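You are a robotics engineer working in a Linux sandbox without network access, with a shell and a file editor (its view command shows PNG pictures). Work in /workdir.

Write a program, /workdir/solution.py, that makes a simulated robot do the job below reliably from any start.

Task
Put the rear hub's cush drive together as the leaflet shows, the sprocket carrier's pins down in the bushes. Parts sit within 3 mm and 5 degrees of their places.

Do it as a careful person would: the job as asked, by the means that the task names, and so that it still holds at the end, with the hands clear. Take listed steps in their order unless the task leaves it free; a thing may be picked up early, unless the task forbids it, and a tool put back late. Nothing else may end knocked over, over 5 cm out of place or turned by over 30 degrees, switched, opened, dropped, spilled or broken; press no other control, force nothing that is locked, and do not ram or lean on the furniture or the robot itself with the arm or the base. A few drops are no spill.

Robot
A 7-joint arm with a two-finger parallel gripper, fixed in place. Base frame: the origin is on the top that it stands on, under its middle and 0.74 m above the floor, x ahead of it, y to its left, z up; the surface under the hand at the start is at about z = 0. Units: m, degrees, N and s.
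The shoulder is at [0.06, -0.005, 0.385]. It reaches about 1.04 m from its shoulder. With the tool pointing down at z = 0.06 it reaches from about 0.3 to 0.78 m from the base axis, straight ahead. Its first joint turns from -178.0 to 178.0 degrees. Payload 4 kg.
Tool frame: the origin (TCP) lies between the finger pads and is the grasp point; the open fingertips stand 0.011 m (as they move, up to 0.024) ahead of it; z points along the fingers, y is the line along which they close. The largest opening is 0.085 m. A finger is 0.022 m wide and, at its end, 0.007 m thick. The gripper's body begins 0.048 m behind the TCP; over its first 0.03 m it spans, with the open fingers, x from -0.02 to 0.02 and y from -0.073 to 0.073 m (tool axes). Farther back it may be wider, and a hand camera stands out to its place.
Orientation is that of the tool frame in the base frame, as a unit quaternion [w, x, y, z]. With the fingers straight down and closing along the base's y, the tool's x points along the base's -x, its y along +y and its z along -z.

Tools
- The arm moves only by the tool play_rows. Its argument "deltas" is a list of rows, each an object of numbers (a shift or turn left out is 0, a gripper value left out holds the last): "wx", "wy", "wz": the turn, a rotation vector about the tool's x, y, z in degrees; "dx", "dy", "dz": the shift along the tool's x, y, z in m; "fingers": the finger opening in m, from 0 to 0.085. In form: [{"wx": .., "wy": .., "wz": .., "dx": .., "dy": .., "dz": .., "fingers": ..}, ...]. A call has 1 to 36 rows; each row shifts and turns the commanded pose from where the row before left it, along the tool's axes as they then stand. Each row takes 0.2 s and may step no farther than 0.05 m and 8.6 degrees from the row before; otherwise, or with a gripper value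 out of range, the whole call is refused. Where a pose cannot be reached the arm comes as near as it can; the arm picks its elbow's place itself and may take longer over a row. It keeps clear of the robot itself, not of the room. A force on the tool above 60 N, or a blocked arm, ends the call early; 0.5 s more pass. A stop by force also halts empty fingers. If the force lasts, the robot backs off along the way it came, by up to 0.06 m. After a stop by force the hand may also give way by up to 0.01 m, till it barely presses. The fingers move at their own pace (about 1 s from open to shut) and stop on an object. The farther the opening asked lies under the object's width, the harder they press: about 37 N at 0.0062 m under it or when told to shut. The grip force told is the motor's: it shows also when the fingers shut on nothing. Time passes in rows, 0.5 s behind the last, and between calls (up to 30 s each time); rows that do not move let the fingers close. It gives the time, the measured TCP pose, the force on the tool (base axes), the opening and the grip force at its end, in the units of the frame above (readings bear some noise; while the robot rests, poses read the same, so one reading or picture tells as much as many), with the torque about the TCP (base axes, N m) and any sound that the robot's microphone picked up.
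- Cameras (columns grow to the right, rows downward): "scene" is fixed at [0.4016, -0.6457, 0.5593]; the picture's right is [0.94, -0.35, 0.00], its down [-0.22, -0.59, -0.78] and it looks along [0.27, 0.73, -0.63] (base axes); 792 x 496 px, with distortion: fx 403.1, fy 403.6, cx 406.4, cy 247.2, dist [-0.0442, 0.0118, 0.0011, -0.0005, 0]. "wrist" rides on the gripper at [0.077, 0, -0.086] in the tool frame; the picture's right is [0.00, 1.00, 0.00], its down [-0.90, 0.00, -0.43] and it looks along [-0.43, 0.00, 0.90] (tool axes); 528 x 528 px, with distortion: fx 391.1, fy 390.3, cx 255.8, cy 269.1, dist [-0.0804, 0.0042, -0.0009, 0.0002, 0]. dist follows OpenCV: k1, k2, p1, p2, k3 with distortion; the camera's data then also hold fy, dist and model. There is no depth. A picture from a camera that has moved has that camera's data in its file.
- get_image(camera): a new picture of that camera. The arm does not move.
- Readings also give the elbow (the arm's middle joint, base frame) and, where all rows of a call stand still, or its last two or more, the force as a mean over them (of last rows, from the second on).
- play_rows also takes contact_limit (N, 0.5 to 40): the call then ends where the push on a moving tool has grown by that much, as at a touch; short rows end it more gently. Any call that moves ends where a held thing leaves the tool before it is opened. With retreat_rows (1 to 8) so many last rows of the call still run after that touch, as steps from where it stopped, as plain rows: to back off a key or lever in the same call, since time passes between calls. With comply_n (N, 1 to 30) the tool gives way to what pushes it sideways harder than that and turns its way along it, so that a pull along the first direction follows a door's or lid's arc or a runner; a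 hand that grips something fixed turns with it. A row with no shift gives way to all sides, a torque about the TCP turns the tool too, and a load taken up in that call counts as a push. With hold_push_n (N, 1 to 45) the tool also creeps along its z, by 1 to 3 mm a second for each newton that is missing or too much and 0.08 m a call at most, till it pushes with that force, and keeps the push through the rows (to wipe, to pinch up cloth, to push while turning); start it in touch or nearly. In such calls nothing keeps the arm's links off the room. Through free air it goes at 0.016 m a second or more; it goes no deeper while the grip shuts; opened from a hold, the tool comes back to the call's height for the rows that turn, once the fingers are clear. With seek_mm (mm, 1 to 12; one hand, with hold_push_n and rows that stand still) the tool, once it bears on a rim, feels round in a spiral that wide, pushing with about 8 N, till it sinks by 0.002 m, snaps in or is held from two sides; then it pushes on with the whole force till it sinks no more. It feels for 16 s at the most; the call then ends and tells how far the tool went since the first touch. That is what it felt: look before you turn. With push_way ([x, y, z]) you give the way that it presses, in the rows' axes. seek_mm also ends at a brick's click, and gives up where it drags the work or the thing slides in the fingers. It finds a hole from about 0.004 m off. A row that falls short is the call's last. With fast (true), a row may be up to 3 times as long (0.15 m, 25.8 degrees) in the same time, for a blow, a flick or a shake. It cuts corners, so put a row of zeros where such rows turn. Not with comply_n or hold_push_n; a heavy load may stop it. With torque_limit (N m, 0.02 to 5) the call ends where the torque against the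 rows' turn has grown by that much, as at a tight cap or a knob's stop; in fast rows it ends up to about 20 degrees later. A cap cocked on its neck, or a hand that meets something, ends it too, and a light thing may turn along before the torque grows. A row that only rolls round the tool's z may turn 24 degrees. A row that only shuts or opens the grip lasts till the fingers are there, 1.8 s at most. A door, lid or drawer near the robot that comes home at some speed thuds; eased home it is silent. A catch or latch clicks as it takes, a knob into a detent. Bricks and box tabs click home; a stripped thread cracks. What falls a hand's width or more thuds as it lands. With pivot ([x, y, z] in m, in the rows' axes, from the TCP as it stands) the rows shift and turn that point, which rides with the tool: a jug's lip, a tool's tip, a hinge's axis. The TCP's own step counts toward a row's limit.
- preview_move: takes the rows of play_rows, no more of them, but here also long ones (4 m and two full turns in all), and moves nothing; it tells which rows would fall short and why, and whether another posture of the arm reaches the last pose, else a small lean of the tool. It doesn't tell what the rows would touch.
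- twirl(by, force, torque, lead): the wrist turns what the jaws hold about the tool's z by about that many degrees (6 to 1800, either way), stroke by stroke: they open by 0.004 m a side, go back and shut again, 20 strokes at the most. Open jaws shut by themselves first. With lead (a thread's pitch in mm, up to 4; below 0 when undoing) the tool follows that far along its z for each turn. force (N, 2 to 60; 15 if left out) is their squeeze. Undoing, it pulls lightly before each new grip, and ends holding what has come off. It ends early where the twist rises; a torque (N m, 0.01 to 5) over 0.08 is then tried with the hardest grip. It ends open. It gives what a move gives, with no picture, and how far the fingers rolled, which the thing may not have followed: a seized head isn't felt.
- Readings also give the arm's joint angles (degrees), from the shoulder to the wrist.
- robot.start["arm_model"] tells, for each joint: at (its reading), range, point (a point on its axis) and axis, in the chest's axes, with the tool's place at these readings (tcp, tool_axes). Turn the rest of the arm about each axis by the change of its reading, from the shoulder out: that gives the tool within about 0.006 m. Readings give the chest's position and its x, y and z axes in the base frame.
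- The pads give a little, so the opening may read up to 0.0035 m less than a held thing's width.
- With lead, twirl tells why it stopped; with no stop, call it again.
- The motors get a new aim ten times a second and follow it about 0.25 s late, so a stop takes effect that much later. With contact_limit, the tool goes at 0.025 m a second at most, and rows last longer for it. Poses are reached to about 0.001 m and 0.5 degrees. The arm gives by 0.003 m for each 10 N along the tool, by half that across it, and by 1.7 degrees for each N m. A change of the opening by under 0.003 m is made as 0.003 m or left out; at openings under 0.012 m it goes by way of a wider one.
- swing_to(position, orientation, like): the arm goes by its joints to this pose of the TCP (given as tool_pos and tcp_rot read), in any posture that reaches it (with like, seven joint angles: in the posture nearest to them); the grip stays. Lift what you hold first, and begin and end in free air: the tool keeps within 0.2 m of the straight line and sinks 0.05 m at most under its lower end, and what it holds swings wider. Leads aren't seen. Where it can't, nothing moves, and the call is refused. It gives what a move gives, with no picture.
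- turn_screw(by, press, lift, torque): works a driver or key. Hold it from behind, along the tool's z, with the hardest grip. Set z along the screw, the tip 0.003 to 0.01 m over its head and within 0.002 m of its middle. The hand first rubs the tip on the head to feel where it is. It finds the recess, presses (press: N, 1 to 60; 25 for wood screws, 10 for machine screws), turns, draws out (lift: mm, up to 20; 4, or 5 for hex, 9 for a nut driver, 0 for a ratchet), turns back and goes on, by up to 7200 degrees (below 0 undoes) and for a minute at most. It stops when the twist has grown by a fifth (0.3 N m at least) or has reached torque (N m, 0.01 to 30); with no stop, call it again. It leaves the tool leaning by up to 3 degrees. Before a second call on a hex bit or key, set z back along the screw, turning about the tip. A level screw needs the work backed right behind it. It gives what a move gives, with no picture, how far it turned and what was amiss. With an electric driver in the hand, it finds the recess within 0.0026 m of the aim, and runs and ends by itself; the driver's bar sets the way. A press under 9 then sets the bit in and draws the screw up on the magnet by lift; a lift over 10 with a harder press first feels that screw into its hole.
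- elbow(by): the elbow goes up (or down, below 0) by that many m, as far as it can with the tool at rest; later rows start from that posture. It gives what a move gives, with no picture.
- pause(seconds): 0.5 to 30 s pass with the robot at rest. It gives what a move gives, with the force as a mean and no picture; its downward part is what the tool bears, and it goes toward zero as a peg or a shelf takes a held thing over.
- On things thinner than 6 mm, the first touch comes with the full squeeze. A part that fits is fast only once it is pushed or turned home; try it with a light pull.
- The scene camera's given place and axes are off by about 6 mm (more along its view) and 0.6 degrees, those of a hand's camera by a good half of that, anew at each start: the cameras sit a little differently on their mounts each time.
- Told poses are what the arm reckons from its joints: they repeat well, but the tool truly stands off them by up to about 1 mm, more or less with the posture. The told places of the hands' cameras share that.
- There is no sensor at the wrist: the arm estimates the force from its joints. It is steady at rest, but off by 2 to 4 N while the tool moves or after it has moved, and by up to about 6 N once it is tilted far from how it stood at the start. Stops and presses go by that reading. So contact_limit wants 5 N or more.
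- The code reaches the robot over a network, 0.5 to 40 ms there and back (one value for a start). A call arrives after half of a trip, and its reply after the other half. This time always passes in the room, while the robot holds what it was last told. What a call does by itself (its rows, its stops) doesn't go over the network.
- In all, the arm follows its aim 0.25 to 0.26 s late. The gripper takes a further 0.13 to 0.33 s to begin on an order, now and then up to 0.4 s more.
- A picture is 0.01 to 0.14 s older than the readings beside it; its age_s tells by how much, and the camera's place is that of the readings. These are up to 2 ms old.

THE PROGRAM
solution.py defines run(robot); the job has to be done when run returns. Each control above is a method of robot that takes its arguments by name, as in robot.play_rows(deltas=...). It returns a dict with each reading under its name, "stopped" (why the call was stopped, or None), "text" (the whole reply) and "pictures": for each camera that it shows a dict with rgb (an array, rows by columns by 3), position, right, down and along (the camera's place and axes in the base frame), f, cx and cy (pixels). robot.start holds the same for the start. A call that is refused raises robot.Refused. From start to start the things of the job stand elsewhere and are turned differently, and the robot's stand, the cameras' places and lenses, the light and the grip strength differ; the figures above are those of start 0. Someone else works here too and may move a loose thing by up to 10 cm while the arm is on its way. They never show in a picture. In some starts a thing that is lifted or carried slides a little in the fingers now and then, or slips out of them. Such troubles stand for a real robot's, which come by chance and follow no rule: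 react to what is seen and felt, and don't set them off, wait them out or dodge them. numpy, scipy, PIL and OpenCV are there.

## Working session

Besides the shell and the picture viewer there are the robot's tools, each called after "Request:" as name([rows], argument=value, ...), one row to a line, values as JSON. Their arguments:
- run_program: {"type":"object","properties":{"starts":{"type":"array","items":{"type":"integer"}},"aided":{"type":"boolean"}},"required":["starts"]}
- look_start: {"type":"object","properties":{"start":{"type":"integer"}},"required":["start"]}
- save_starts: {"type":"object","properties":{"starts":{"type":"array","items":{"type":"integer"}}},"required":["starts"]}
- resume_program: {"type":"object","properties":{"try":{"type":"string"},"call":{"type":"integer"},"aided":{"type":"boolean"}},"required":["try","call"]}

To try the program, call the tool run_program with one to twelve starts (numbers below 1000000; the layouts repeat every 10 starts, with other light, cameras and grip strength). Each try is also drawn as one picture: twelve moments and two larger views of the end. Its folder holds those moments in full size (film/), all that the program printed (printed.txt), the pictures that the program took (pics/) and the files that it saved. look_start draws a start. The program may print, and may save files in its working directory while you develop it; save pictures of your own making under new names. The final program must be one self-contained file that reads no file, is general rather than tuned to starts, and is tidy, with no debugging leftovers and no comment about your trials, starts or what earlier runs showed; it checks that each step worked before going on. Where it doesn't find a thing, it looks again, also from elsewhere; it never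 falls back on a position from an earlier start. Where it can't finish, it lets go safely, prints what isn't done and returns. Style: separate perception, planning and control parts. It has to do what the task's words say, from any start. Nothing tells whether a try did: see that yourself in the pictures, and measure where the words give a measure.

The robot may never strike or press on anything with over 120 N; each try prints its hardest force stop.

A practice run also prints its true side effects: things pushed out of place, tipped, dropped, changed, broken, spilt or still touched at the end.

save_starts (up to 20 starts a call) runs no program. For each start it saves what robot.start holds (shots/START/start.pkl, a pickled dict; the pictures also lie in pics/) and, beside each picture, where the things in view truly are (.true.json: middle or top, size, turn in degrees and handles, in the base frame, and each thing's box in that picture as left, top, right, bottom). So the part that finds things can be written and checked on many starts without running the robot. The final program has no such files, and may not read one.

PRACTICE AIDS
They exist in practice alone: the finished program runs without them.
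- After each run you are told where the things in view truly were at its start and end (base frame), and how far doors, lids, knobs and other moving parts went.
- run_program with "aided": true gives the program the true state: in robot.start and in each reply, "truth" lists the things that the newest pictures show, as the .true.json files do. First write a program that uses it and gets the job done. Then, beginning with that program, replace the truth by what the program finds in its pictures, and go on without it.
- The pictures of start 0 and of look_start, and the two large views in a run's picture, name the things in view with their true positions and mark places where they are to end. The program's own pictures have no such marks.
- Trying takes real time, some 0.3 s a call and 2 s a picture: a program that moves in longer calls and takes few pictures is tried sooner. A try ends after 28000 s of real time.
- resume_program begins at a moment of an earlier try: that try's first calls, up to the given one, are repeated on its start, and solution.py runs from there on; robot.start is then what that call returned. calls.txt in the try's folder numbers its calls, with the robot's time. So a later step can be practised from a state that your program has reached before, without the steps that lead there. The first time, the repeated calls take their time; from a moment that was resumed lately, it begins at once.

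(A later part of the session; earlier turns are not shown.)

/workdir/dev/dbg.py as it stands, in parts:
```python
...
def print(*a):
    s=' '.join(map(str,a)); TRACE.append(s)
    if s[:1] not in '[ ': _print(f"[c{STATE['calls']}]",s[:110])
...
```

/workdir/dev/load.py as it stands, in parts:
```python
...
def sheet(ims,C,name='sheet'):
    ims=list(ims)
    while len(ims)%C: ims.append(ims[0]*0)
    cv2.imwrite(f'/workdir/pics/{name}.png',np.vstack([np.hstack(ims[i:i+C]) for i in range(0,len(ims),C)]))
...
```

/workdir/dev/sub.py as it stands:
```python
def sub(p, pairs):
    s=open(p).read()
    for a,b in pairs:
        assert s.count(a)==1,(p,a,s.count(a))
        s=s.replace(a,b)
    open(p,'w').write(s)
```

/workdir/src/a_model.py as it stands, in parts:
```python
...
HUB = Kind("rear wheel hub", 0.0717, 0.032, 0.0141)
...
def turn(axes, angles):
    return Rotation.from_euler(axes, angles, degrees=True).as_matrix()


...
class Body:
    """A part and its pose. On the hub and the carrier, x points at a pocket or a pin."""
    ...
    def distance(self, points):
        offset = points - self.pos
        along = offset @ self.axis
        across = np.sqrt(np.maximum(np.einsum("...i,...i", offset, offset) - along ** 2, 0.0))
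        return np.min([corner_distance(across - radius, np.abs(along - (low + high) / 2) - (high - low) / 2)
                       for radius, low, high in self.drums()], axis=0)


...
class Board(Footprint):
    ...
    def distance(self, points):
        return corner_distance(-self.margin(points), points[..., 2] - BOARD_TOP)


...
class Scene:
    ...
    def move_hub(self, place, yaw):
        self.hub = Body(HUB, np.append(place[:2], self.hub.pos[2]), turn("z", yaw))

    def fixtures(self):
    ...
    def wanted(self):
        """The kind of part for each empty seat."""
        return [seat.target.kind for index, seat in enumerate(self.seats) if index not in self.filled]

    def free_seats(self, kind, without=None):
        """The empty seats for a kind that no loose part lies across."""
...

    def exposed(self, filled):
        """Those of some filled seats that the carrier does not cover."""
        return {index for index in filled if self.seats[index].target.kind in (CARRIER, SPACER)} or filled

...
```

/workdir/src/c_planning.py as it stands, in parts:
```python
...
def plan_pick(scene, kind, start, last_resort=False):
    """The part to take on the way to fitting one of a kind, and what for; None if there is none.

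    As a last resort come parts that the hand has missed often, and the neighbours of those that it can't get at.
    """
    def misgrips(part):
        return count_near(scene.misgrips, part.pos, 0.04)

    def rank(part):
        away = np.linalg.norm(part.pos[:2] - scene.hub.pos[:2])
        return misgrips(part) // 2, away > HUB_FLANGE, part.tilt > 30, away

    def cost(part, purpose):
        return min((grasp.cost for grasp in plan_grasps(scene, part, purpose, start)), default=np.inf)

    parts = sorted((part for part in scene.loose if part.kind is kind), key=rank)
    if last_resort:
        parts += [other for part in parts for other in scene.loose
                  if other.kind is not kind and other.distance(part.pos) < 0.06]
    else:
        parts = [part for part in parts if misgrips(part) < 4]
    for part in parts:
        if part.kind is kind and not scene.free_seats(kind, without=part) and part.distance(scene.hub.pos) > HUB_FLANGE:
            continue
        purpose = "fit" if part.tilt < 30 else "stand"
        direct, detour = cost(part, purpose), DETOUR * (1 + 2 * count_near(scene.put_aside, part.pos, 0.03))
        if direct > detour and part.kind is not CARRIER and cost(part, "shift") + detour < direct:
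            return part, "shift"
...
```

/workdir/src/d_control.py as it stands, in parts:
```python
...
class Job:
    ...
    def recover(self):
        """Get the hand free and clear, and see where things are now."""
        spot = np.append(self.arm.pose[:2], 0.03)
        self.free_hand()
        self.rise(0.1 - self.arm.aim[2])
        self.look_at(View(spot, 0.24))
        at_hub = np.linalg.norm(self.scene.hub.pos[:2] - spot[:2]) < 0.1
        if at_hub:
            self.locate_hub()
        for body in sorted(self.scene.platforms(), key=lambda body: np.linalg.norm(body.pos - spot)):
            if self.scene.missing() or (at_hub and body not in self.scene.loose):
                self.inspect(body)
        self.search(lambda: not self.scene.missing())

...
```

```bash
cd /workdir; cat dev/sub.py; python3 - <<'E'
exec(open('dev/sub.py').read())
sub('src/a_model.py',[
('''        self.hub = Body(HUB, np.append(place[:2], self.hub.pos[2]), turn("z", yaw))
''','''        """Note a new place of the hub. What seemed to stand there was the hub or a part in it."""
        self.hub = Body(HUB, np.append(place[:2], self.hub.pos[2]), turn("z", yaw))
        self.loose = [part for part in self.loose if self.hub.distance(part.pos) > 0]
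'''),
('''    def exposed(self, filled):
''','''    def obstructed(self):
        """Whether loose parts lie across all the seats that are next to be filled."""
        return any(not self.free_seats(kind) for kind in self.wanted()[:1])

    def exposed(self, filled):
'''),
])
sub('src/c_planning.py',[
('''    As a last resort come parts that the hand has missed often, and the neighbours of those that it can't get at.
''','''    As a last resort come parts that the hand has missed often, then others that lie beside them or on the hub.
'''),
('''        parts += [other for part in parts for other in scene.loose
                  if other.kind is not kind and other.distance(part.pos) < 0.06]
''','''        parts += [other for body in [scene.hub, *parts] for other in scene.loose
                  if other.kind is not kind and other.distance(body.pos) < 0.06]
'''),
])
sub('src/d_control.py',[
('''        at_hub = np.linalg.norm(self.scene.hub.pos[:2] - spot[:2]) < 0.1
        if at_hub:
''','''        hub_in_doubt = np.linalg.norm(self.scene.hub.pos[:2] - spot[:2]) < 0.1 or self.scene.obstructed()
        if hub_in_doubt:
'''),
('''(at_hub and body not in self.scene.loose)''','''(hub_in_doubt and body not in self.scene.loose)'''),
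])
E
./build.sh dev/dbg.py dev/push.py; cat dev/inject.py; cat build.sh
```

```text
def sub(p, pairs):
    s=open(p).read()
    for a,b in pairs:
        assert s.count(a)==1,(p,a,s.count(a))
        s=s.replace(a,b)
    open(p,'w').write(s)
built
# ---------------- fault injection (development only) ----------------
RNG=None; DROPPED=set()
_line_up=Job.line_up
def line_up(self,index):
    global RNG
    if RNG is None: RNG=np.random.default_rng(int(abs(self.arm.robot.start['tool_pos'][0]*1e4+self.arm.robot.start['tool_pos'][1]*1e7+self.arm.mount[0]*1e9)))
    if index not in DROPPED and RNG.random()<DROP_CHANCE[index]:
        DROPPED.add(index); kind=self.grasp.held.kind
        for _ in range(50):
            off=np.append(spokes(1,RNG.uniform(0,360))[0,:2]*RNG.choice([RNG.uniform(0.002,0.012),RNG.uniform(0.012,0.08),RNG.uniform(0.012,0.08)]),RNG.uniform(0,.025))
            goal=shifted(self.arm.aim,off); up=shifted(self.arm.aim,off*[0,0,1])
            if clearance(self.scene,steps_between([up,goal],.005,5),self.grasp.width+.02,self.grasp.held).min()>0.006 and np.isfinite(strain(goal,1)): break
        self.arm.follow([up,goal],stride=.02)
        print('DROP',index,kind.name,np.round(off*1e3).tolist(),'from hub',np.round((self.held_part.pos-self.scene.hub.pos)*1e3).tolist())
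        self.arm.set_jaws(self.grasp.width+.012); self.arm.reading=self.arm.robot.pause(seconds=.5)
        self.arm.follow([shifted(self.arm.aim,.03*UP)],stride=.02); self.arm.set_jaws(0.0)
        self.arm.look()
        T=[body_of(t) for t in STATE['truth'] if t['name']==kind.name]
        print('   landed',[(np.round(np.array(t['centre'])*1e3).tolist(),t['tilt']) for t in STATE['truth'] if t['name']==kind.name and not any(np.linalg.norm(b.pos-t['centre'])<.005 for b in self.scene.bodies())])
        raise Setback('injected drop')
    return _line_up(self,index)
Job.line_up=line_up
DROP_CHANCE=[1,1,.3,1,.3,1,1,1]
#!/bin/bash
cd /workdir
python3 - "$@" <<'PY'
import sys,glob
parts=[open(f).read().strip('\n') for f in sorted(glob.glob('src/*.py'))+sys.argv[1:]]
open('solution.py','w').write('\n\n\n'.join(parts)+'\n')
PY
python3 -c "import solution" && echo built
```

Request:
run_program(starts=[656,652,653,654,659], aided=true)

```text
start 656: the program ran to its end; ended at 794 s after 396 calls; force stops 0; side effects: none; picture: runs/021_start656/film.png
truly, at the start (base frame, m): brass distance tube middle [0.379, 0.323, 0.031], turned -134.0 degrees; cush bush middle [0.165, 0.521, 0.027], turned -126.0 degrees; cush bush middle [0.124, 0.654, 0.015], turned 89.0 degrees; cush bush middle [0.228, 0.642, 0.027], turned -9.0 degrees; cush bush middle [0.325, 0.607, 0.027], turned 107.0 degrees; cush bush middle [0.316, 0.522, 0.027], turned 106.0 degrees; sprocket carrier middle [0.29, 0.18, 0.037], turned -90.0 degrees; black axle spacer middle [0.416, 0.389, 0.03], turned 141.0 degrees; rear wheel hub middle [0.255, 0.38, 0.028], turned -90.0 degrees
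truly, at the end (base frame, m): brass distance tube middle [0.257, 0.377, 0.043], turned -133.0 degrees; sprocket carrier middle [0.257, 0.377, 0.061], turned -89.0 degrees; black axle spacer middle [0.257, 0.377, 0.08], turned 144.0 degrees; rear wheel hub middle [0.258, 0.377, 0.028], turned -89.0 degrees; rear hub board middle [0.29, 0.38, 0.006], turned -90.0 degrees; cush drive leaflet middle [0.564, 0.389, 0.133], turned -89.0 degrees
[c50] Looking again: the arm stopped short (out of reach).
[c104] Looking again: the arm stopped short (stopped in row 8: the held thing left the tool; the commanded pose is no
[c156] SHOVE 3 [10.0, -0.0, 0.0] was [252.0, 384.0, 28.0] [([0.256, 0.383, 0.028], -90.0)]
[c163] Looking again: the cush bush is not between the fingers.
[c190] Looking again: the arm stopped short (out of reach).
[c225] Looking again: the arm stopped short (stopped in row 10: the held thing left the tool; the commanded pose is n
[c254] Looking again: the arm stopped short (out of reach).
[c290] Looking again: the arm stopped short (stopped in row 17: the held thing left the tool; the commanded pose is n
[c317] Looking again: the arm stopped short (out of reach).
[c351] Looking again: the arm stopped short (stopped in row 7: the held thing left the tool; the commanded pose is no
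[c379] SHOVE 7 [-5.0, -6.0, 0.0] was [258.0, 379.0, 28.0] [([0.258, 0.377, 0.028], -89.0)]
[c396] The cush drive is together.
[c396] real 972 cpu 245 pictures 100

start 652: the program ran to its end; ended at 9 s after 10 calls; force stops 0; side effects: none; picture: runs/021_start652/film.png
truly, at the start (base frame, m): brass distance tube middle [0.382, 0.534, 0.031], turned 87.0 degrees; cush bush middle [0.057, 0.529, 0.015], turned 93.0 degrees; cush bush middle [0.066, 0.696, 0.015], turned -89.0 degrees; cush bush middle [0.419, 0.704, 0.015], turned 87.0 degrees; cush bush middle [0.192, 0.59, 0.027], turned 101.0 degrees; cush bush middle [0.263, 0.651, 0.027], turned 27.0 degrees; sprocket carrier middle [0.24, 0.23, 0.037], turned -90.0 degrees; black axle spacer middle [0.366, 0.285, 0.03], turned -126.0 degrees; rear wheel hub middle [0.205, 0.43, 0.028], turned -90.0 degrees; rear hub board middle [0.24, 0.43, 0.006], turned -90.0 degrees
truly, at the end (base frame, m): brass distance tube middle [0.382, 0.534, 0.031], turned 87.0 degrees; cush bush middle [0.057, 0.529, 0.015], turned 93.0 degrees; cush bush middle [0.066, 0.696, 0.015], turned -89.0 degrees; cush bush middle [0.419, 0.704, 0.015], turned 87.0 degrees; cush bush middle [0.192, 0.59, 0.027], turned 101.0 degrees; cush bush middle [0.263, 0.651, 0.027], turned 27.0 degrees; sprocket carrier middle [0.24, 0.23, 0.037], turned -90.0 degrees; black axle spacer middle [0.366, 0.285, 0.03], turned -126.0 degrees; rear wheel hub middle [0.205, 0.43, 0.028], turned -90.0 degrees; rear hub board middle [0.24, 0.43, 0.006], turned -90.0 degrees
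[c1] Looking again: the arm stopped short (stopped in row 3: the arm was blocked (arm near the robot's body); the c
[c2] Looking again: the arm stopped short (stopped in row 2: the arm was blocked (arm near the robot's body); the c
[c3] Looking again: the arm stopped short (stopped in row 3: the arm was blocked (arm near the robot's body); the c
[c4] Looking again: the arm stopped short (stopped in row 2: the arm was blocked (arm near the robot's body); the c
[c5] Looking again: the arm stopped short (stopped in row 3: the arm was blocked (arm near the robot's body); the c
[c6] Looking again: the arm stopped short (stopped in row 2: the arm was blocked (arm near the robot's body); the c
[c7] Looking again: the arm stopped short (stopped in row 2: the arm was blocked (arm near the robot's body); the c
[c8] Looking again: the arm stopped short (stopped in row 2: the arm was blocked (arm near the robot's body); the c
[c9] Looking again: the arm stopped short (stopped in row 3: the arm was blocked (arm near the robot's body); the c
[c10] Looking again: the arm stopped short (stopped in row 2: the arm was blocked (arm near the robot's body); the c
[c10] Not done: the hub was not found, so nothing is fitted.
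[c10] real 7 cpu 0 pictures 0

start 653: the program ran to its end; ended at 806 s after 414 calls; force stops 0; side effects: none; picture: runs/021_start653/film.png
truly, at the start (base frame, m): brass distance tube middle [0.454, 0.377, 0.013], turned 90.0 degrees; cush bush middle [0.308, 0.753, 0.015], turned -179.0 degrees; cush bush middle [0.191, 0.604, 0.027], turned -117.0 degrees; cush bush middle [0.377, 0.692, 0.027], turned 123.0 degrees; cush bush middle [0.123, 0.55, 0.015], turned 90.0 degrees; cush bush middle [0.365, 0.64, 0.027], turned -90.0 degrees; sprocket carrier middle [0.377, 0.191, 0.037], turned 177.0 degrees; black axle spacer middle [0.382, 0.373, 0.03], turned 25.0 degrees; cush drive leaflet middle [0.571, 0.43, 0.133], turned -90.0 degrees; rear hub board middle [0.29, 0.43, 0.006], turned -90.0 degrees; rear wheel hub middle [0.255, 0.43, 0.028], turned -90.0 degrees
truly, at the end (base frame, m): brass distance tube middle [0.255, 0.43, 0.043], turned 23.0 degrees; cush bush middle [0.269, 0.386, 0.039], turned -102.0 degrees; cush bush middle [0.217, 0.403, 0.039], turned 23.0 degrees; sprocket carrier middle [0.254, 0.431, 0.061], turned -162.0 degrees; black axle spacer middle [0.255, 0.431, 0.08], turned 24.0 degrees; rear wheel hub middle [0.255, 0.43, 0.028], turned -90.0 degrees; rear hub board middle [0.29, 0.43, 0.006], turned -90.0 degrees; cush drive leaflet middle [0.571, 0.43, 0.133], turned -90.0 degrees
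[c36] Looking again: the arm stopped short (stopped in row 11: the held thing left the tool; the commanded pose is n
[c82] Looking again: the arm stopped short (stopped in row 8: the held thing left the tool; the commanded pose is no
[c186] Looking again: the arm stopped short (out of reach).
[c243] Looking again: the arm stopped short (out of reach).
[c343] Looking again: the arm stopped short (out of reach).
[c381] Looking again: the arm stopped short (out of reach).
[c414] The cush drive is together.
[c414] real 970 cpu 201 pictures 98

start 654: the program ran to its end; ended at 657 s after 353 calls; force stops 0; side effects: none; picture: runs/021_start654/film.png
truly, at the start (base frame, m): brass distance tube middle [0.379, 0.557, 0.031], turned 23.0 degrees; cush bush middle [0.127, 0.555, 0.027], turned -5.0 degrees; cush bush middle [0.152, 0.717, 0.027], turned -65.0 degrees; cush bush middle [0.278, 0.694, 0.027], turned 38.0 degrees; cush bush middle [0.345, 0.755, 0.015], turned 3.0 degrees; cush bush middle [0.358, 0.651, 0.027], turned 167.0 degrees; sprocket carrier middle [0.291, 0.168, 0.037], turned -107.0 degrees; black axle spacer middle [0.335, 0.429, 0.03], turned 63.0 degrees; rear wheel hub middle [0.205, 0.43, 0.028], turned -90.0 degrees; rear hub board middle [0.24, 0.43, 0.006], turned -90.0 degrees; cush drive leaflet middle [0.512, 0.428, 0.133], turned -90.0 degrees
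truly, at the end (base frame, m): brass distance tube middle [0.202, 0.465, 0.043], turned 25.0 degrees; sprocket carrier middle [0.202, 0.465, 0.061], turned -89.0 degrees; black axle spacer middle [0.202, 0.465, 0.08], turned 64.0 degrees; rear wheel hub middle [0.202, 0.464, 0.028], turned -89.0 degrees; rear hub board middle [0.24, 0.43, 0.006], turned -90.0 degrees; cush drive leaflet middle [0.512, 0.428, 0.133], turned -90.0 degrees
[c75] Looking again: the arm stopped short (out of reach).
[c115] SHOVE 2 [-4.0, 10.0, 0.0] was [210.0, 440.0, 28.0] [([0.207, 0.445, 0.028], -89.0)]
[c127] Looking again: the rear wheel hub is not where it was.
[c156] Looking again: the cush bush is not between the fingers.
[c184] Looking again: the arm stopped short (out of reach).
[c240] Looking again: the arm stopped short (stopped in row 8: the held thing left the tool; the commanded pose is no
[c298] SHOVE 6 [4.0, -3.0, 0.0] was [207.0, 447.0, 28.0] [([0.207, 0.445, 0.028], -89.0)]
[c319] Looking again: the arm stopped short (out of reach).
[c353] The cush drive is together.
[c353] real 797 cpu 153 pictures 85

start 659: the program ran to its end; ended at 774 s after 383 calls; force stops 0; side effects: none; picture: runs/021_start659/film.png
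truly, at the start (base frame, m): brass distance tube middle [0.422, 0.539, 0.031], turned 18.0 degrees; cush bush middle [0.244, 0.807, 0.015], turned -4.0 degrees; cush bush middle [0.167, 0.609, 0.027], turned 119.0 degrees; cush bush middle [0.319, 0.765, 0.027], turned 177.0 degrees; cush bush middle [0.151, 0.723, 0.027], turned -162.0 degrees; cush bush middle [0.314, 0.69, 0.027], turned -103.0 degrees; sprocket carrier middle [0.29, 0.28, 0.037], turned -90.0 degrees; black axle spacer middle [0.454, 0.307, 0.015], turned 89.0 degrees; rear wheel hub middle [0.255, 0.48, 0.028], turned -90.0 degrees; rear hub board middle [0.29, 0.48, 0.006], turned -90.0 degrees; cush drive leaflet middle [0.571, 0.48, 0.133], turned -90.0 degrees
truly, at the end (base frame, m): brass distance tube middle [0.248, 0.506, 0.043], turned 19.0 degrees; cush bush middle [0.263, 0.462, 0.039], turned 143.0 degrees; cush bush middle [0.21, 0.479, 0.039], turned 135.0 degrees; sprocket carrier middle [0.248, 0.507, 0.061], turned -18.0 degrees; black axle spacer middle [0.248, 0.507, 0.08], turned 116.0 degrees; rear wheel hub middle [0.249, 0.507, 0.028], turned -90.0 degrees; rear hub board middle [0.29, 0.48, 0.006], turned -90.0 degrees; cush drive leaflet middle [0.571, 0.48, 0.133], turned -90.0 degrees
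[c53] Looking again: the arm stopped short (out of reach).
[c116] Looking again: the arm stopped short (out of reach).
[c151] Looking again: the arm stopped short (stopped in row 8: the held thing left the tool; the commanded pose is no
[c270] Looking again: the arm stopped short (out of reach).
[c317] Looking again: the arm stopped short (out of reach).
[c344] Looking again: the arm stopped short (stopped in row 22: the held thing left the tool; the commanded pose is n
[c383] The cush drive is together.
[c383] real 934 cpu 215 pictures 95
```

```bash
cd /workdir; cat runs/021_start652/trace.txt | cut -c1-260; cat runs/021_start652/calls.txt | cut -c1-300; cat dev/load.py; grep -B3 "out of reach" runs/021_start659/trace.txt | cut -c1-200
```

```text
[0s c0] find_bench
       play_rows tcp [0.0169, 0.4596, 0.3143] F [0.4, 0.8, -1.5] w 0.0853 E 0.7639 J [90, 26, -7, 91, 4, 63, 82] stopped in row 3: the arm was blocked (arm near the robot's body); the commanded pose is now the measured one
Looking again: the arm stopped short (stopped in row 3: the arm was blocked (arm near the robot's body); the commanded pose is now the measured one).
[1s c1] find_bench
       play_rows tcp [0.017, 0.4593, 0.3147] F [1.1, -0.3, -0.5] w 0.0853 E 0.764 J [90, 26, -7, 91, 4, 63, 82] stopped in row 2: the arm was blocked (arm near the robot's body); the commanded pose is now the measured one
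Looking again: the arm stopped short (stopped in row 2: the arm was blocked (arm near the robot's body); the commanded pose is now the measured one).
[2s c2] find_bench
       play_rows tcp [0.0168, 0.46, 0.3207] F [-0.3, 2.1, 0.1] w 0.0853 E 0.7651 J [90, 25, -8, 90, 4, 64, 82] stopped in row 3: the arm was blocked (arm near the robot's body); the commanded pose is now the measured one
Looking again: the arm stopped short (stopped in row 3: the arm was blocked (arm near the robot's body); the commanded pose is now the measured one).
[3s c3] find_bench
       play_rows tcp [0.0167, 0.4597, 0.3227] F [-0.5, 1.1, -2.3] w 0.0853 E 0.7661 J [90, 25, -8, 90, 4, 65, 82] stopped in row 2: the arm was blocked (arm near the robot's body); the commanded pose is now the measured one
Looking again: the arm stopped short (stopped in row 2: the arm was blocked (arm near the robot's body); the commanded pose is now the measured one).
[4s c4] find_bench
       play_rows tcp [0.0168, 0.4592, 0.3273] F [0.3, -1.0, -0.4] w 0.0853 E 0.767 J [90, 25, -8, 90, 4, 65, 82] stopped in row 3: the arm was blocked (arm near the robot's body); the commanded pose is now the measured one
Looking again: the arm stopped short (stopped in row 3: the arm was blocked (arm near the robot's body); the commanded pose is now the measured one).
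[5s c5] find_bench
       play_rows tcp [0.0169, 0.4589, 0.3275] F [-1.3, -2.1, -0.9] w 0.0853 E 0.767 J [90, 25, -8, 90, 4, 66, 81] stopped in row 2: the arm was blocked (arm near the robot's body); the commanded pose is now the measured one
Looking again: the arm stopped short (stopped in row 2: the arm was blocked (arm near the robot's body); the commanded pose is now the measured one).
[6s c6] find_bench
       play_rows tcp [0.0169, 0.4587, 0.3304] F [1.1, -1.2, -1.4] w 0.0853 E 0.7671 J [90, 25, -8, 90, 4, 66, 81] stopped in row 2: the arm was blocked (arm near the robot's body); the commanded pose is now the measured one
Looking again: the arm stopped short (stopped in row 2: the arm was blocked (arm near the robot's body); the commanded pose is now the measured one).
[6s c7] find_bench
       play_rows tcp [0.017, 0.4587, 0.3327] F [1.8, 0.6, -1.5] w 0.0853 E 0.768 J [90, 25, -8, 89, 4, 66, 81] stopped in row 2: the arm was blocked (arm near the robot's body); the commanded pose is now the measured one
Looking again: the arm stopped short (stopped in row 2: the arm was blocked (arm near the robot's body); the commanded pose is now the measured one).
[7s c8] find_bench
       play_rows tcp [0.017, 0.4585, 0.3376] F [1.0, -0.2, 0.1] w 0.0853 E 0.7689 J [90, 24, -8, 89, 4, 67, 81] stopped in row 3: the arm was blocked (arm near the robot's body); the commanded pose is now the measured one
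Looking again: the arm stopped short (stopped in row 3: the arm was blocked (arm near the robot's body); the commanded pose is now the measured one).
[8s c9] find_bench
       play_rows tcp [0.0171, 0.4583, 0.3379] F [0.8, -1.1, -1.3] w 0.0853 E 0.7689 J [90, 24, -8, 89, 4, 67, 81] stopped in row 2: the arm was blocked (arm near the robot's body); the commanded pose is now the measured one
Looking again: the arm stopped short (stopped in row 2: the arm was blocked (arm near the robot's body); the commanded pose is now the measured one).
[9s c10] withdraw
Not done: the hub was not found, so nothing is fitted.
1 1.0 s play_rows
2 1.8 s play_rows
3 2.8 s play_rows
4 3.7 s play_rows
5 4.7 s play_rows
6 5.5 s play_rows
7 6.4 s play_rows
8 7.3 s play_rows
9 8.3 s play_rows
10 9.1 s play_rows
import pickle,glob,sys,time,json
for f in ('a_model','b_perception','c_planning'): exec(open(f'/workdir/src/{f}.py').read(),globals())
np.set_printoptions(precision=3,suppress=True,linewidth=160)
KINDS={k.name:k for k in (TUBE,BUSH,SPACER,CARRIER,HUB)}
def body_of(t):
    k=KINDS[t['name']]; c=np.array(t['centre'],float)
    if k in (HUB,CARRIER): return Body(k,c,turn('z',t['yaw']+90))
    if 45<t['tilt']<135: return Body(k,c,frame_along(turn('z',t['yaw'])@[0,1.,0]))
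    return Body(k,c,np.eye(3))
def B(b): return b and Body(KINDS[b[0]],b[1],b[2])
def log(run): return pickle.load(open(run+'/log.pkl','rb'))
def hand_of(l):
    w,x,y,z=l['quat']; return np.array(l['pos'],float),Rotation.from_quat([x,y,z,w]).as_matrix(),l['width']
def rgb_of(l): return cv2.imdecode(l['pic']['rgb'],1)
def pic(l,mount): return Picture(dict(l['pic'],rgb=rgb_of(l)),mount,hand_of(l))
def truths(l): return [body_of(t) for t in l['truth'] if t['name'] in KINDS]
RUNS=sorted(r[:-8] for r in glob.glob('/workdir/runs/01[01]_*/log.pkl'))
def draw(im,p,b,col=(0,255,0),k=1):
    for u in p.project(edges_of(b,p.position)[:,:3]): cv2.circle(im,tuple((((u+.5)*k-.5)*8).astype(int)),6,col,-1,cv2.LINE_AA,3)
def sheet(ims,C,name='sheet'):
    ims=list(ims)
    while len(ims)%C: ims.append(ims[0]*0)
    cv2.imwrite(f'/workdir/pics/{name}.png',np.vstack([np.hstack(ims[i:i+C]) for i in range(0,len(ims),C)]))
def calibrated(r,L):
    import os
    if os.path.exists(r+'/mount.npy'): return np.load(r+'/mount.npy')
    m=np.zeros(6); calibrate([pic(l,m) for l in L if l['tag'] in ('calibrate_camera','find_bench')],B(L[-1]['hub'])); np.save(r+'/mount.npy',m); return m
def scene_of(r,L,l):
    s=Scene(); hub=B(L[-1]['hub']); lay=json.load(open('/workdir/dev/layouts.json'))[int(r[-1])]
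    s.hub=hub; s.board=Board(hub.pos[:2]+[.035,0],90); lf=[t for t in lay if 'leaflet' in t['name']][0]
    s.leaflet=Leaflet(np.array(lf['centre'][:2])-[.094,0],lf['yaw']+90); s.filled=set(l['filled']); return s
       play_rows tcp [0.2556, 0.4782, 0.0709] F [-2.9, 1.8, 0.9] w 0.026 E 0.641 J [68, 52, 2, 94, -5, 33, 43] 
[103s c47] confirm {0}
       play_rows tcp [0.2892, 0.4298, 0.0566] F [3.6, -11.0, 2.4] w 0.0 E 0.5981 J [87, 59, 40, 99, -52, 43, -76] 
Looking again: the arm stopped short (out of reach).
--
       play_rows tcp [0.2557, 0.5397, 0.0699] F [-2.0, -0.2, 1.5] w 0.03 E 0.6281 J [70, 55, -2, 89, 7, 29, -16] 
[237s c110] confirm {0, 1, 2}
       play_rows tcp [0.2853, 0.4366, 0.0556] F [4.1, -7.6, 1.2] w 0.0 E 0.627 J [51, 55, -19, 96, 29, 34, 37] 
Looking again: the arm stopped short (out of reach).
--
       play_rows tcp [0.2543, 0.4601, 0.0686] F [-0.9, -1.9, -0.1] w 0.0296 E 0.6429 J [72, 52, 8, 96, -11, 33, -88] 
[557s c261] confirm {0, 1, 2, 3, 4, 5}
       play_rows tcp [0.1671, 0.4929, 0.0563] F [-12.2, -3.3, 2.5] w 0.0 E 0.633 J [77, 54, -1, 94, 0, 32, -68] 
Looking again: the arm stopped short (out of reach).
--
       play_rows tcp [0.2492, 0.5067, 0.094] F [-2.2, -2.7, -4.3] w 0.05 E 0.625 J [85, 55, 27, 87, -31, 46, -34] stopped in row 9: the force on the tool changed by as much a
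[647s c311] confirm {6}
       play_rows tcp [0.3359, 0.4916, 0.0568] F [10.0, -0.3, 0.1] w 0.0 E 0.585 J [77, 61, 30, 82, -36, 46, -44] 
Looking again: the arm stopped short (out of reach).
```

View /workdir/runs/021_start652/film.png

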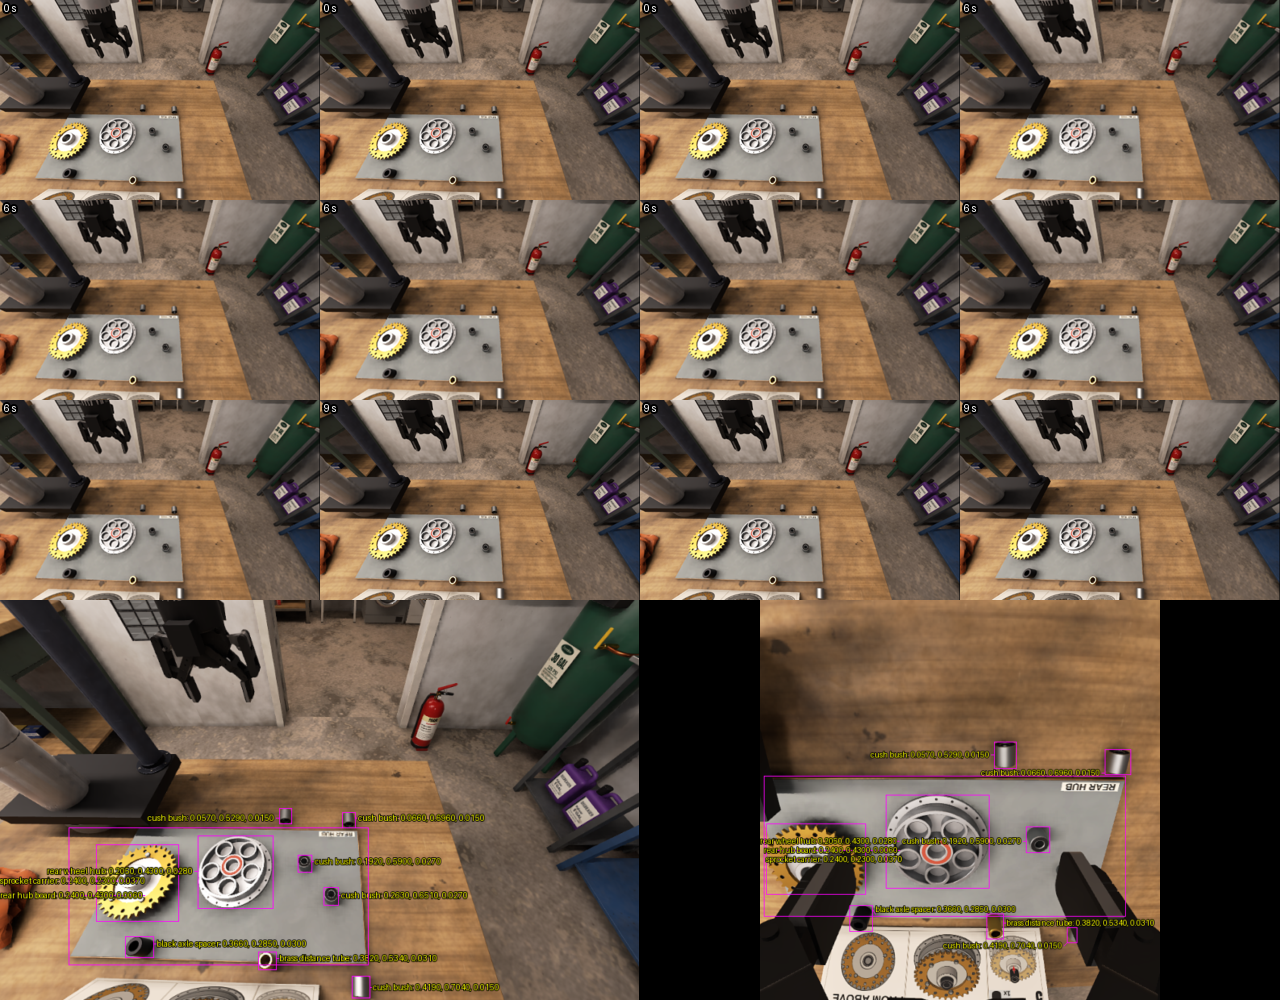

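Request:
save_starts(starts=[652])

```text
shots/652: start.pkl, pics/000_scene.true.json, pics/000_wrist.true.json
```

```bash
cd /workdir; ls runs/021_start652 runs/021_start652/film; python3 - <<'E'
import pickle,numpy as np
for s in (652,2,12,22):
    d=pickle.load(open(f'shots/{s}/start.pkl','rb'))
    print(s,{k:d[k] for k in d if k not in('pictures','arm_model','text')})
E
```

```text
runs/021_start652:
calls.txt
film
film.png
log.pkl
pics
printed.txt
solution.py
trace.txt

runs/021_start652/film:
00_0s.png
01_0s.png
02_0s.png
03_6s.png
04_6s.png
05_6s.png
06_6s.png
07_6s.png
08_6s.png
09_9s.png
10_9s.png
11_9s.png
652 {'stopped': None, 't': 0.0, 'tool_pos': [0.0171, 0.4601, 0.3098], 'tcp_rot': [0.0, 0.0, 1.0, 0.001], 'wrist_force': [0.0, 0.0, 0.0], 'moment': [0.0, 0.0, 0.0], 'width': 0.0853, 'gripper_force': 0.1, 'joint angles': [90.4, 26.0, -7.0, 91.6, 3.5, 62.6, 81.7], 'elbow': [0.0639, 0.1841, 0.763], 'chest position': [-0.0001, -0.0001, 0.3848], 'chest axes': [[1.0, -0.0002, 0.0], [0.0002, 1.0, 0.0], [0.0, 0.0, 1.0]]}
2 {'stopped': None, 't': 0.0, 'tool_pos': [0.4453, 0.2747, 0.2936], 'tcp_rot': [0.001, 0.0, 1.0, 0.0], 'wrist_force': [0.0, 0.0, 0.0], 'moment': [0.0, 0.0, 0.0], 'width': 0.0851, 'gripper_force': 0.1, 'joint angles': [25.3, 29.2, -15.3, 90.6, 8.5, 61.3, 137.2], 'elbow': [0.247, 0.082, 0.753], 'chest position': [0.0, 0.0, 0.3847], 'chest axes': [[1.0, -0.0002, 0.0], [0.0002, 1.0, 0.0], [0.0, 0.0, 1.0]]}
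12 {'stopped': None, 't': 0.0, 'tool_pos': [0.3694, 0.4138, 0.2693], 'tcp_rot': [0.0, -0.001, 1.0, 0.0], 'wrist_force': [0.0, 0.0, 0.0], 'moment': [0.0, 0.0, 0.0], 'width': 0.0853, 'gripper_force': 0.1, 'joint angles': [49.3, 35.3, -6.3, 83.5, 4.2, 61.5, 123.6], 'elbow': [0.2219, 0.1801, 0.729], 'chest position': [-0.0, -0.0001, 0.3848], 'chest axes': [[1.0, -0.0002, 0.0], [0.0002, 1.0, 0.0], [0.0, 0.0, 1.0]]}
22 {'stopped': None, 't': 0.0, 'tool_pos': [0.3651, 0.4029, 0.2865], 'tcp_rot': [0.0, 0.0, 1.0, 0.0], 'wrist_force': [0.0, 0.0, 0.0], 'moment': [0.0, 0.0, 0.0], 'width': 0.0851, 'gripper_force': 0.1, 'joint angles': [46.3, 33.1, -10.5, 84.5, 6.4, 63.0, 122.0], 'elbow': [0.222, 0.1609, 0.738], 'chest position': [-0.0001, 0.0002, 0.3848], 'chest axes': [[1.0, -0.0002, 0.0], [0.0002, 1.0, 0.0], [0.0, 0.0, 1.0]]}
```

Request:
look_start(start=652)

```text
t: 0.0
tool_pos: [0.0171, 0.4601, 0.3098]
tcp_rot: [0.0, 0.0, 1.0, 0.001]
wrist_force: [0.0, 0.0, 0.0]
moment: [0.0, 0.0, 0.0]
width: 0.0853
gripper_force: 0.1
joint angles: [90.4, 26.0, -7.0, 91.6, 3.5, 62.6, 81.7]
elbow: [0.0639, 0.1841, 0.763]
chest position: [-0.0001, -0.0001, 0.3848]
chest axes: [[1.0, -0.0002, 0.0], [0.0002, 1.0, 0.0], [0.0, 0.0, 1.0]]
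pictures: runs/023_start652/pics/000_scene.png, runs/023_start652/pics/000_wrist.png
```

```bash
cd /workdir; python3 - <<'E'
import cv2,numpy as np
a=[cv2.imread(f) for f in ('runs/023_start652/pics/000_scene.png','shots/2/pics/000_scene.png','shots/12/pics/000_scene.png','start0/pics/000_scene.png')]
print([x.shape for x in a])
a=[cv2.resize(x,(792,496)) for x in a]
cv2.imwrite('pics/sheet.png',np.vstack([np.hstack(a[:2]),np.hstack(a[2:])]))
E
python3 - <<'E'
import pickle,glob,numpy as np
out=[]
for f in glob.glob('/workdir/shots/*/start.pkl'):
    d=pickle.load(open(f,'rb')); out.append((int(f.split('/')[-2]),d['tool_pos'],d['joint angles'],d['pictures']['scene']['position']))
for o in sorted(out): print(o)
E
```

```text
[(496, 792, 3), (496, 792, 3), (496, 792, 3), (496, 792, 3)]
(0, [0.5145, 0.1756, 0.2715], [-2.7, 37.3, -39.2, 89.0, 25.5, 62.9, 137.5], array([ 0.4016, -0.6457,  0.5593]))
(1, [0.2016, 0.4184, 0.295], [65.5, 24.6, -8.0, 97.0, 3.9, 58.6, 105.2], array([ 0.4001, -0.4947,  0.7206]))
(2, [0.4453, 0.2747, 0.2936], [25.3, 29.2, -15.3, 90.6, 8.5, 61.3, 137.2], array([0.2216, 0.6486, 0.7175]))
(3, [0.5117, 0.1827, 0.3069], [-2.0, 34.9, -39.7, 85.7, 23.2, 67.9, 138.5], array([0.0541, 0.6494, 0.5589]))
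(4, [0.4271, 0.3631, 0.2782], [39.7, 34.7, -8.0, 82.8, 5.1, 62.8, 131.4], array([0.0505, 0.648 , 0.7175]))
(5, [0.5177, 0.165, 0.3243], [-8.0, 35.9, -47.4, 83.9, 27.1, 72.0, 137.6], array([0.0535, 0.498 , 0.5588]))
(6, [0.2839, 0.4068, 0.3274], [56.7, 25.3, -6.5, 89.1, 3.0, 65.8, 116.2], array([0.3978, 0.4996, 0.5576]))
(7, [0.3123, 0.4445, 0.2672], [55.3, 34.9, -8.1, 84.9, 5.3, 60.6, 115.4], array([0.0507, 0.6493, 0.7173]))
(8, [0.3023, 0.3632, 0.2576], [49.3, 27.2, -9.7, 101.1, 5.6, 52.1, 118.6], array([0.0492, 0.648 , 0.7176]))
(9, [-0.1244, 0.4542, 0.3247], [97.6, 30.5, -23.1, 83.6, 12.4, 68.3, 57.6], array([0.3975, 0.5012, 0.7179]))
(10, [-0.1281, 0.4009, 0.2875], [92.1, 29.2, -33.9, 96.7, 18.3, 59.7, 48.1], array([0.3966, 0.6485, 0.5585]))
(11, [-0.0099, 0.4597, 0.2834], [92.4, 28.4, -9.0, 93.3, 5.0, 58.7, 77.0], array([0.398 , 0.4994, 0.7172]))
(12, [0.3694, 0.4138, 0.2693], [49.3, 35.3, -6.3, 83.5, 4.2, 61.5, 123.6], array([0.0533, 0.6496, 0.5582]))
(13, [0.2312, 0.3697, 0.3471], [60.6, 17.1, -5.8, 97.6, 1.9, 65.6, 113.2], array([ 0.3978, -0.6451,  0.7207]))
(14, [0.2994, 0.3489, 0.3611], [52.2, 18.2, -4.4, 93.1, 1.5, 68.8, 123.1], array([0.3971, 0.6489, 0.5581]))
(15, [-0.0326, 0.4583, 0.3492], [97.9, 24.5, -5.0, 86.0, 2.2, 69.6, 76.7], array([0.398 , 0.4995, 0.7175]))
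(16, [0.4275, 0.3025, 0.3315], [31.6, 27.0, -11.7, 86.1, 5.7, 67.6, 135.7], array([ 0.2226, -0.497 ,  0.7188]))
(17, [0.2568, 0.3541, 0.3462], [57.2, 16.7, -4.7, 98.2, 1.5, 65.1, 117.7], array([0.0526, 0.5011, 0.7179]))
(18, [0.3047, 0.4505, 0.3247], [63.5, 31.1, 3.6, 79.5, -1.9, 69.3, 120.1], array([0.2186, 0.6472, 0.5581]))
(19, [0.1512, 0.4825, 0.3373], [74.8, 28.2, -6.8, 82.4, 3.4, 69.6, 98.0], array([ 0.2166, -0.6465,  0.7198]))
(21, [0.0913, 0.4382, 0.2964], [81.0, 24.1, -6.4, 97.5, 2.8, 58.4, 91.5], array([0.3995, 0.6469, 0.5581]))
(22, [0.3651, 0.4029, 0.2865], [46.3, 33.1, -10.5, 84.5, 6.4, 63.0, 122.0], array([ 0.2202, -0.4954,  0.5594]))
(23, [-0.0197, 0.4594, 0.3633], [96.1, 23.7, -5.4, 84.6, 2.3, 71.8, 78.3], array([0.2182, 0.4999, 0.7175]))
(28, [-0.1147, 0.4111, 0.2643], [96.1, 29.7, -24.6, 98.2, 14.6, 55.2, 53.7], array([0.3974, 0.4988, 0.7178]))
(29, [0.4726, 0.2685, 0.3609], [21.8, 28.3, -18.0, 79.1, 8.8, 74.0, 139.8], array([ 0.2173, -0.4963,  0.7194]))
(38, [0.3818, 0.2637, 0.3285], [29.8, 19.7, -12.7, 98.1, 4.8, 62.8, 136.0], array([0.0529, 0.6497, 0.718 ]))
(103, [0.098, 0.4217, 0.3641], [81.1, 18.1, -4.9, 92.7, 1.6, 69.2, 93.8], array([0.2226, 0.6488, 0.7179]))
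(108, [0.0789, 0.4529, 0.3624], [83.6, 22.1, -5.7, 87.2, 2.3, 70.8, 90.4], array([0.3971, 0.6495, 0.718 ]))
(652, [0.0171, 0.4601, 0.3098], [90.4, 26.0, -7.0, 91.6, 3.5, 62.6, 81.7], array([0.3966, 0.65  , 0.5583]))
(1003, [0.5113, 0.2447, 0.2658], [11.5, 38.3, -28.8, 83.9, 19.6, 62.9, 136.0], array([0.0514, 0.6466, 0.5584]))
(1008, [-0.1172, 0.5034, 0.2783], [102.2, 37.2, -12.3, 78.9, 8.1, 64.7, 64.3], array([0.2187, 0.4983, 0.7176]))
```

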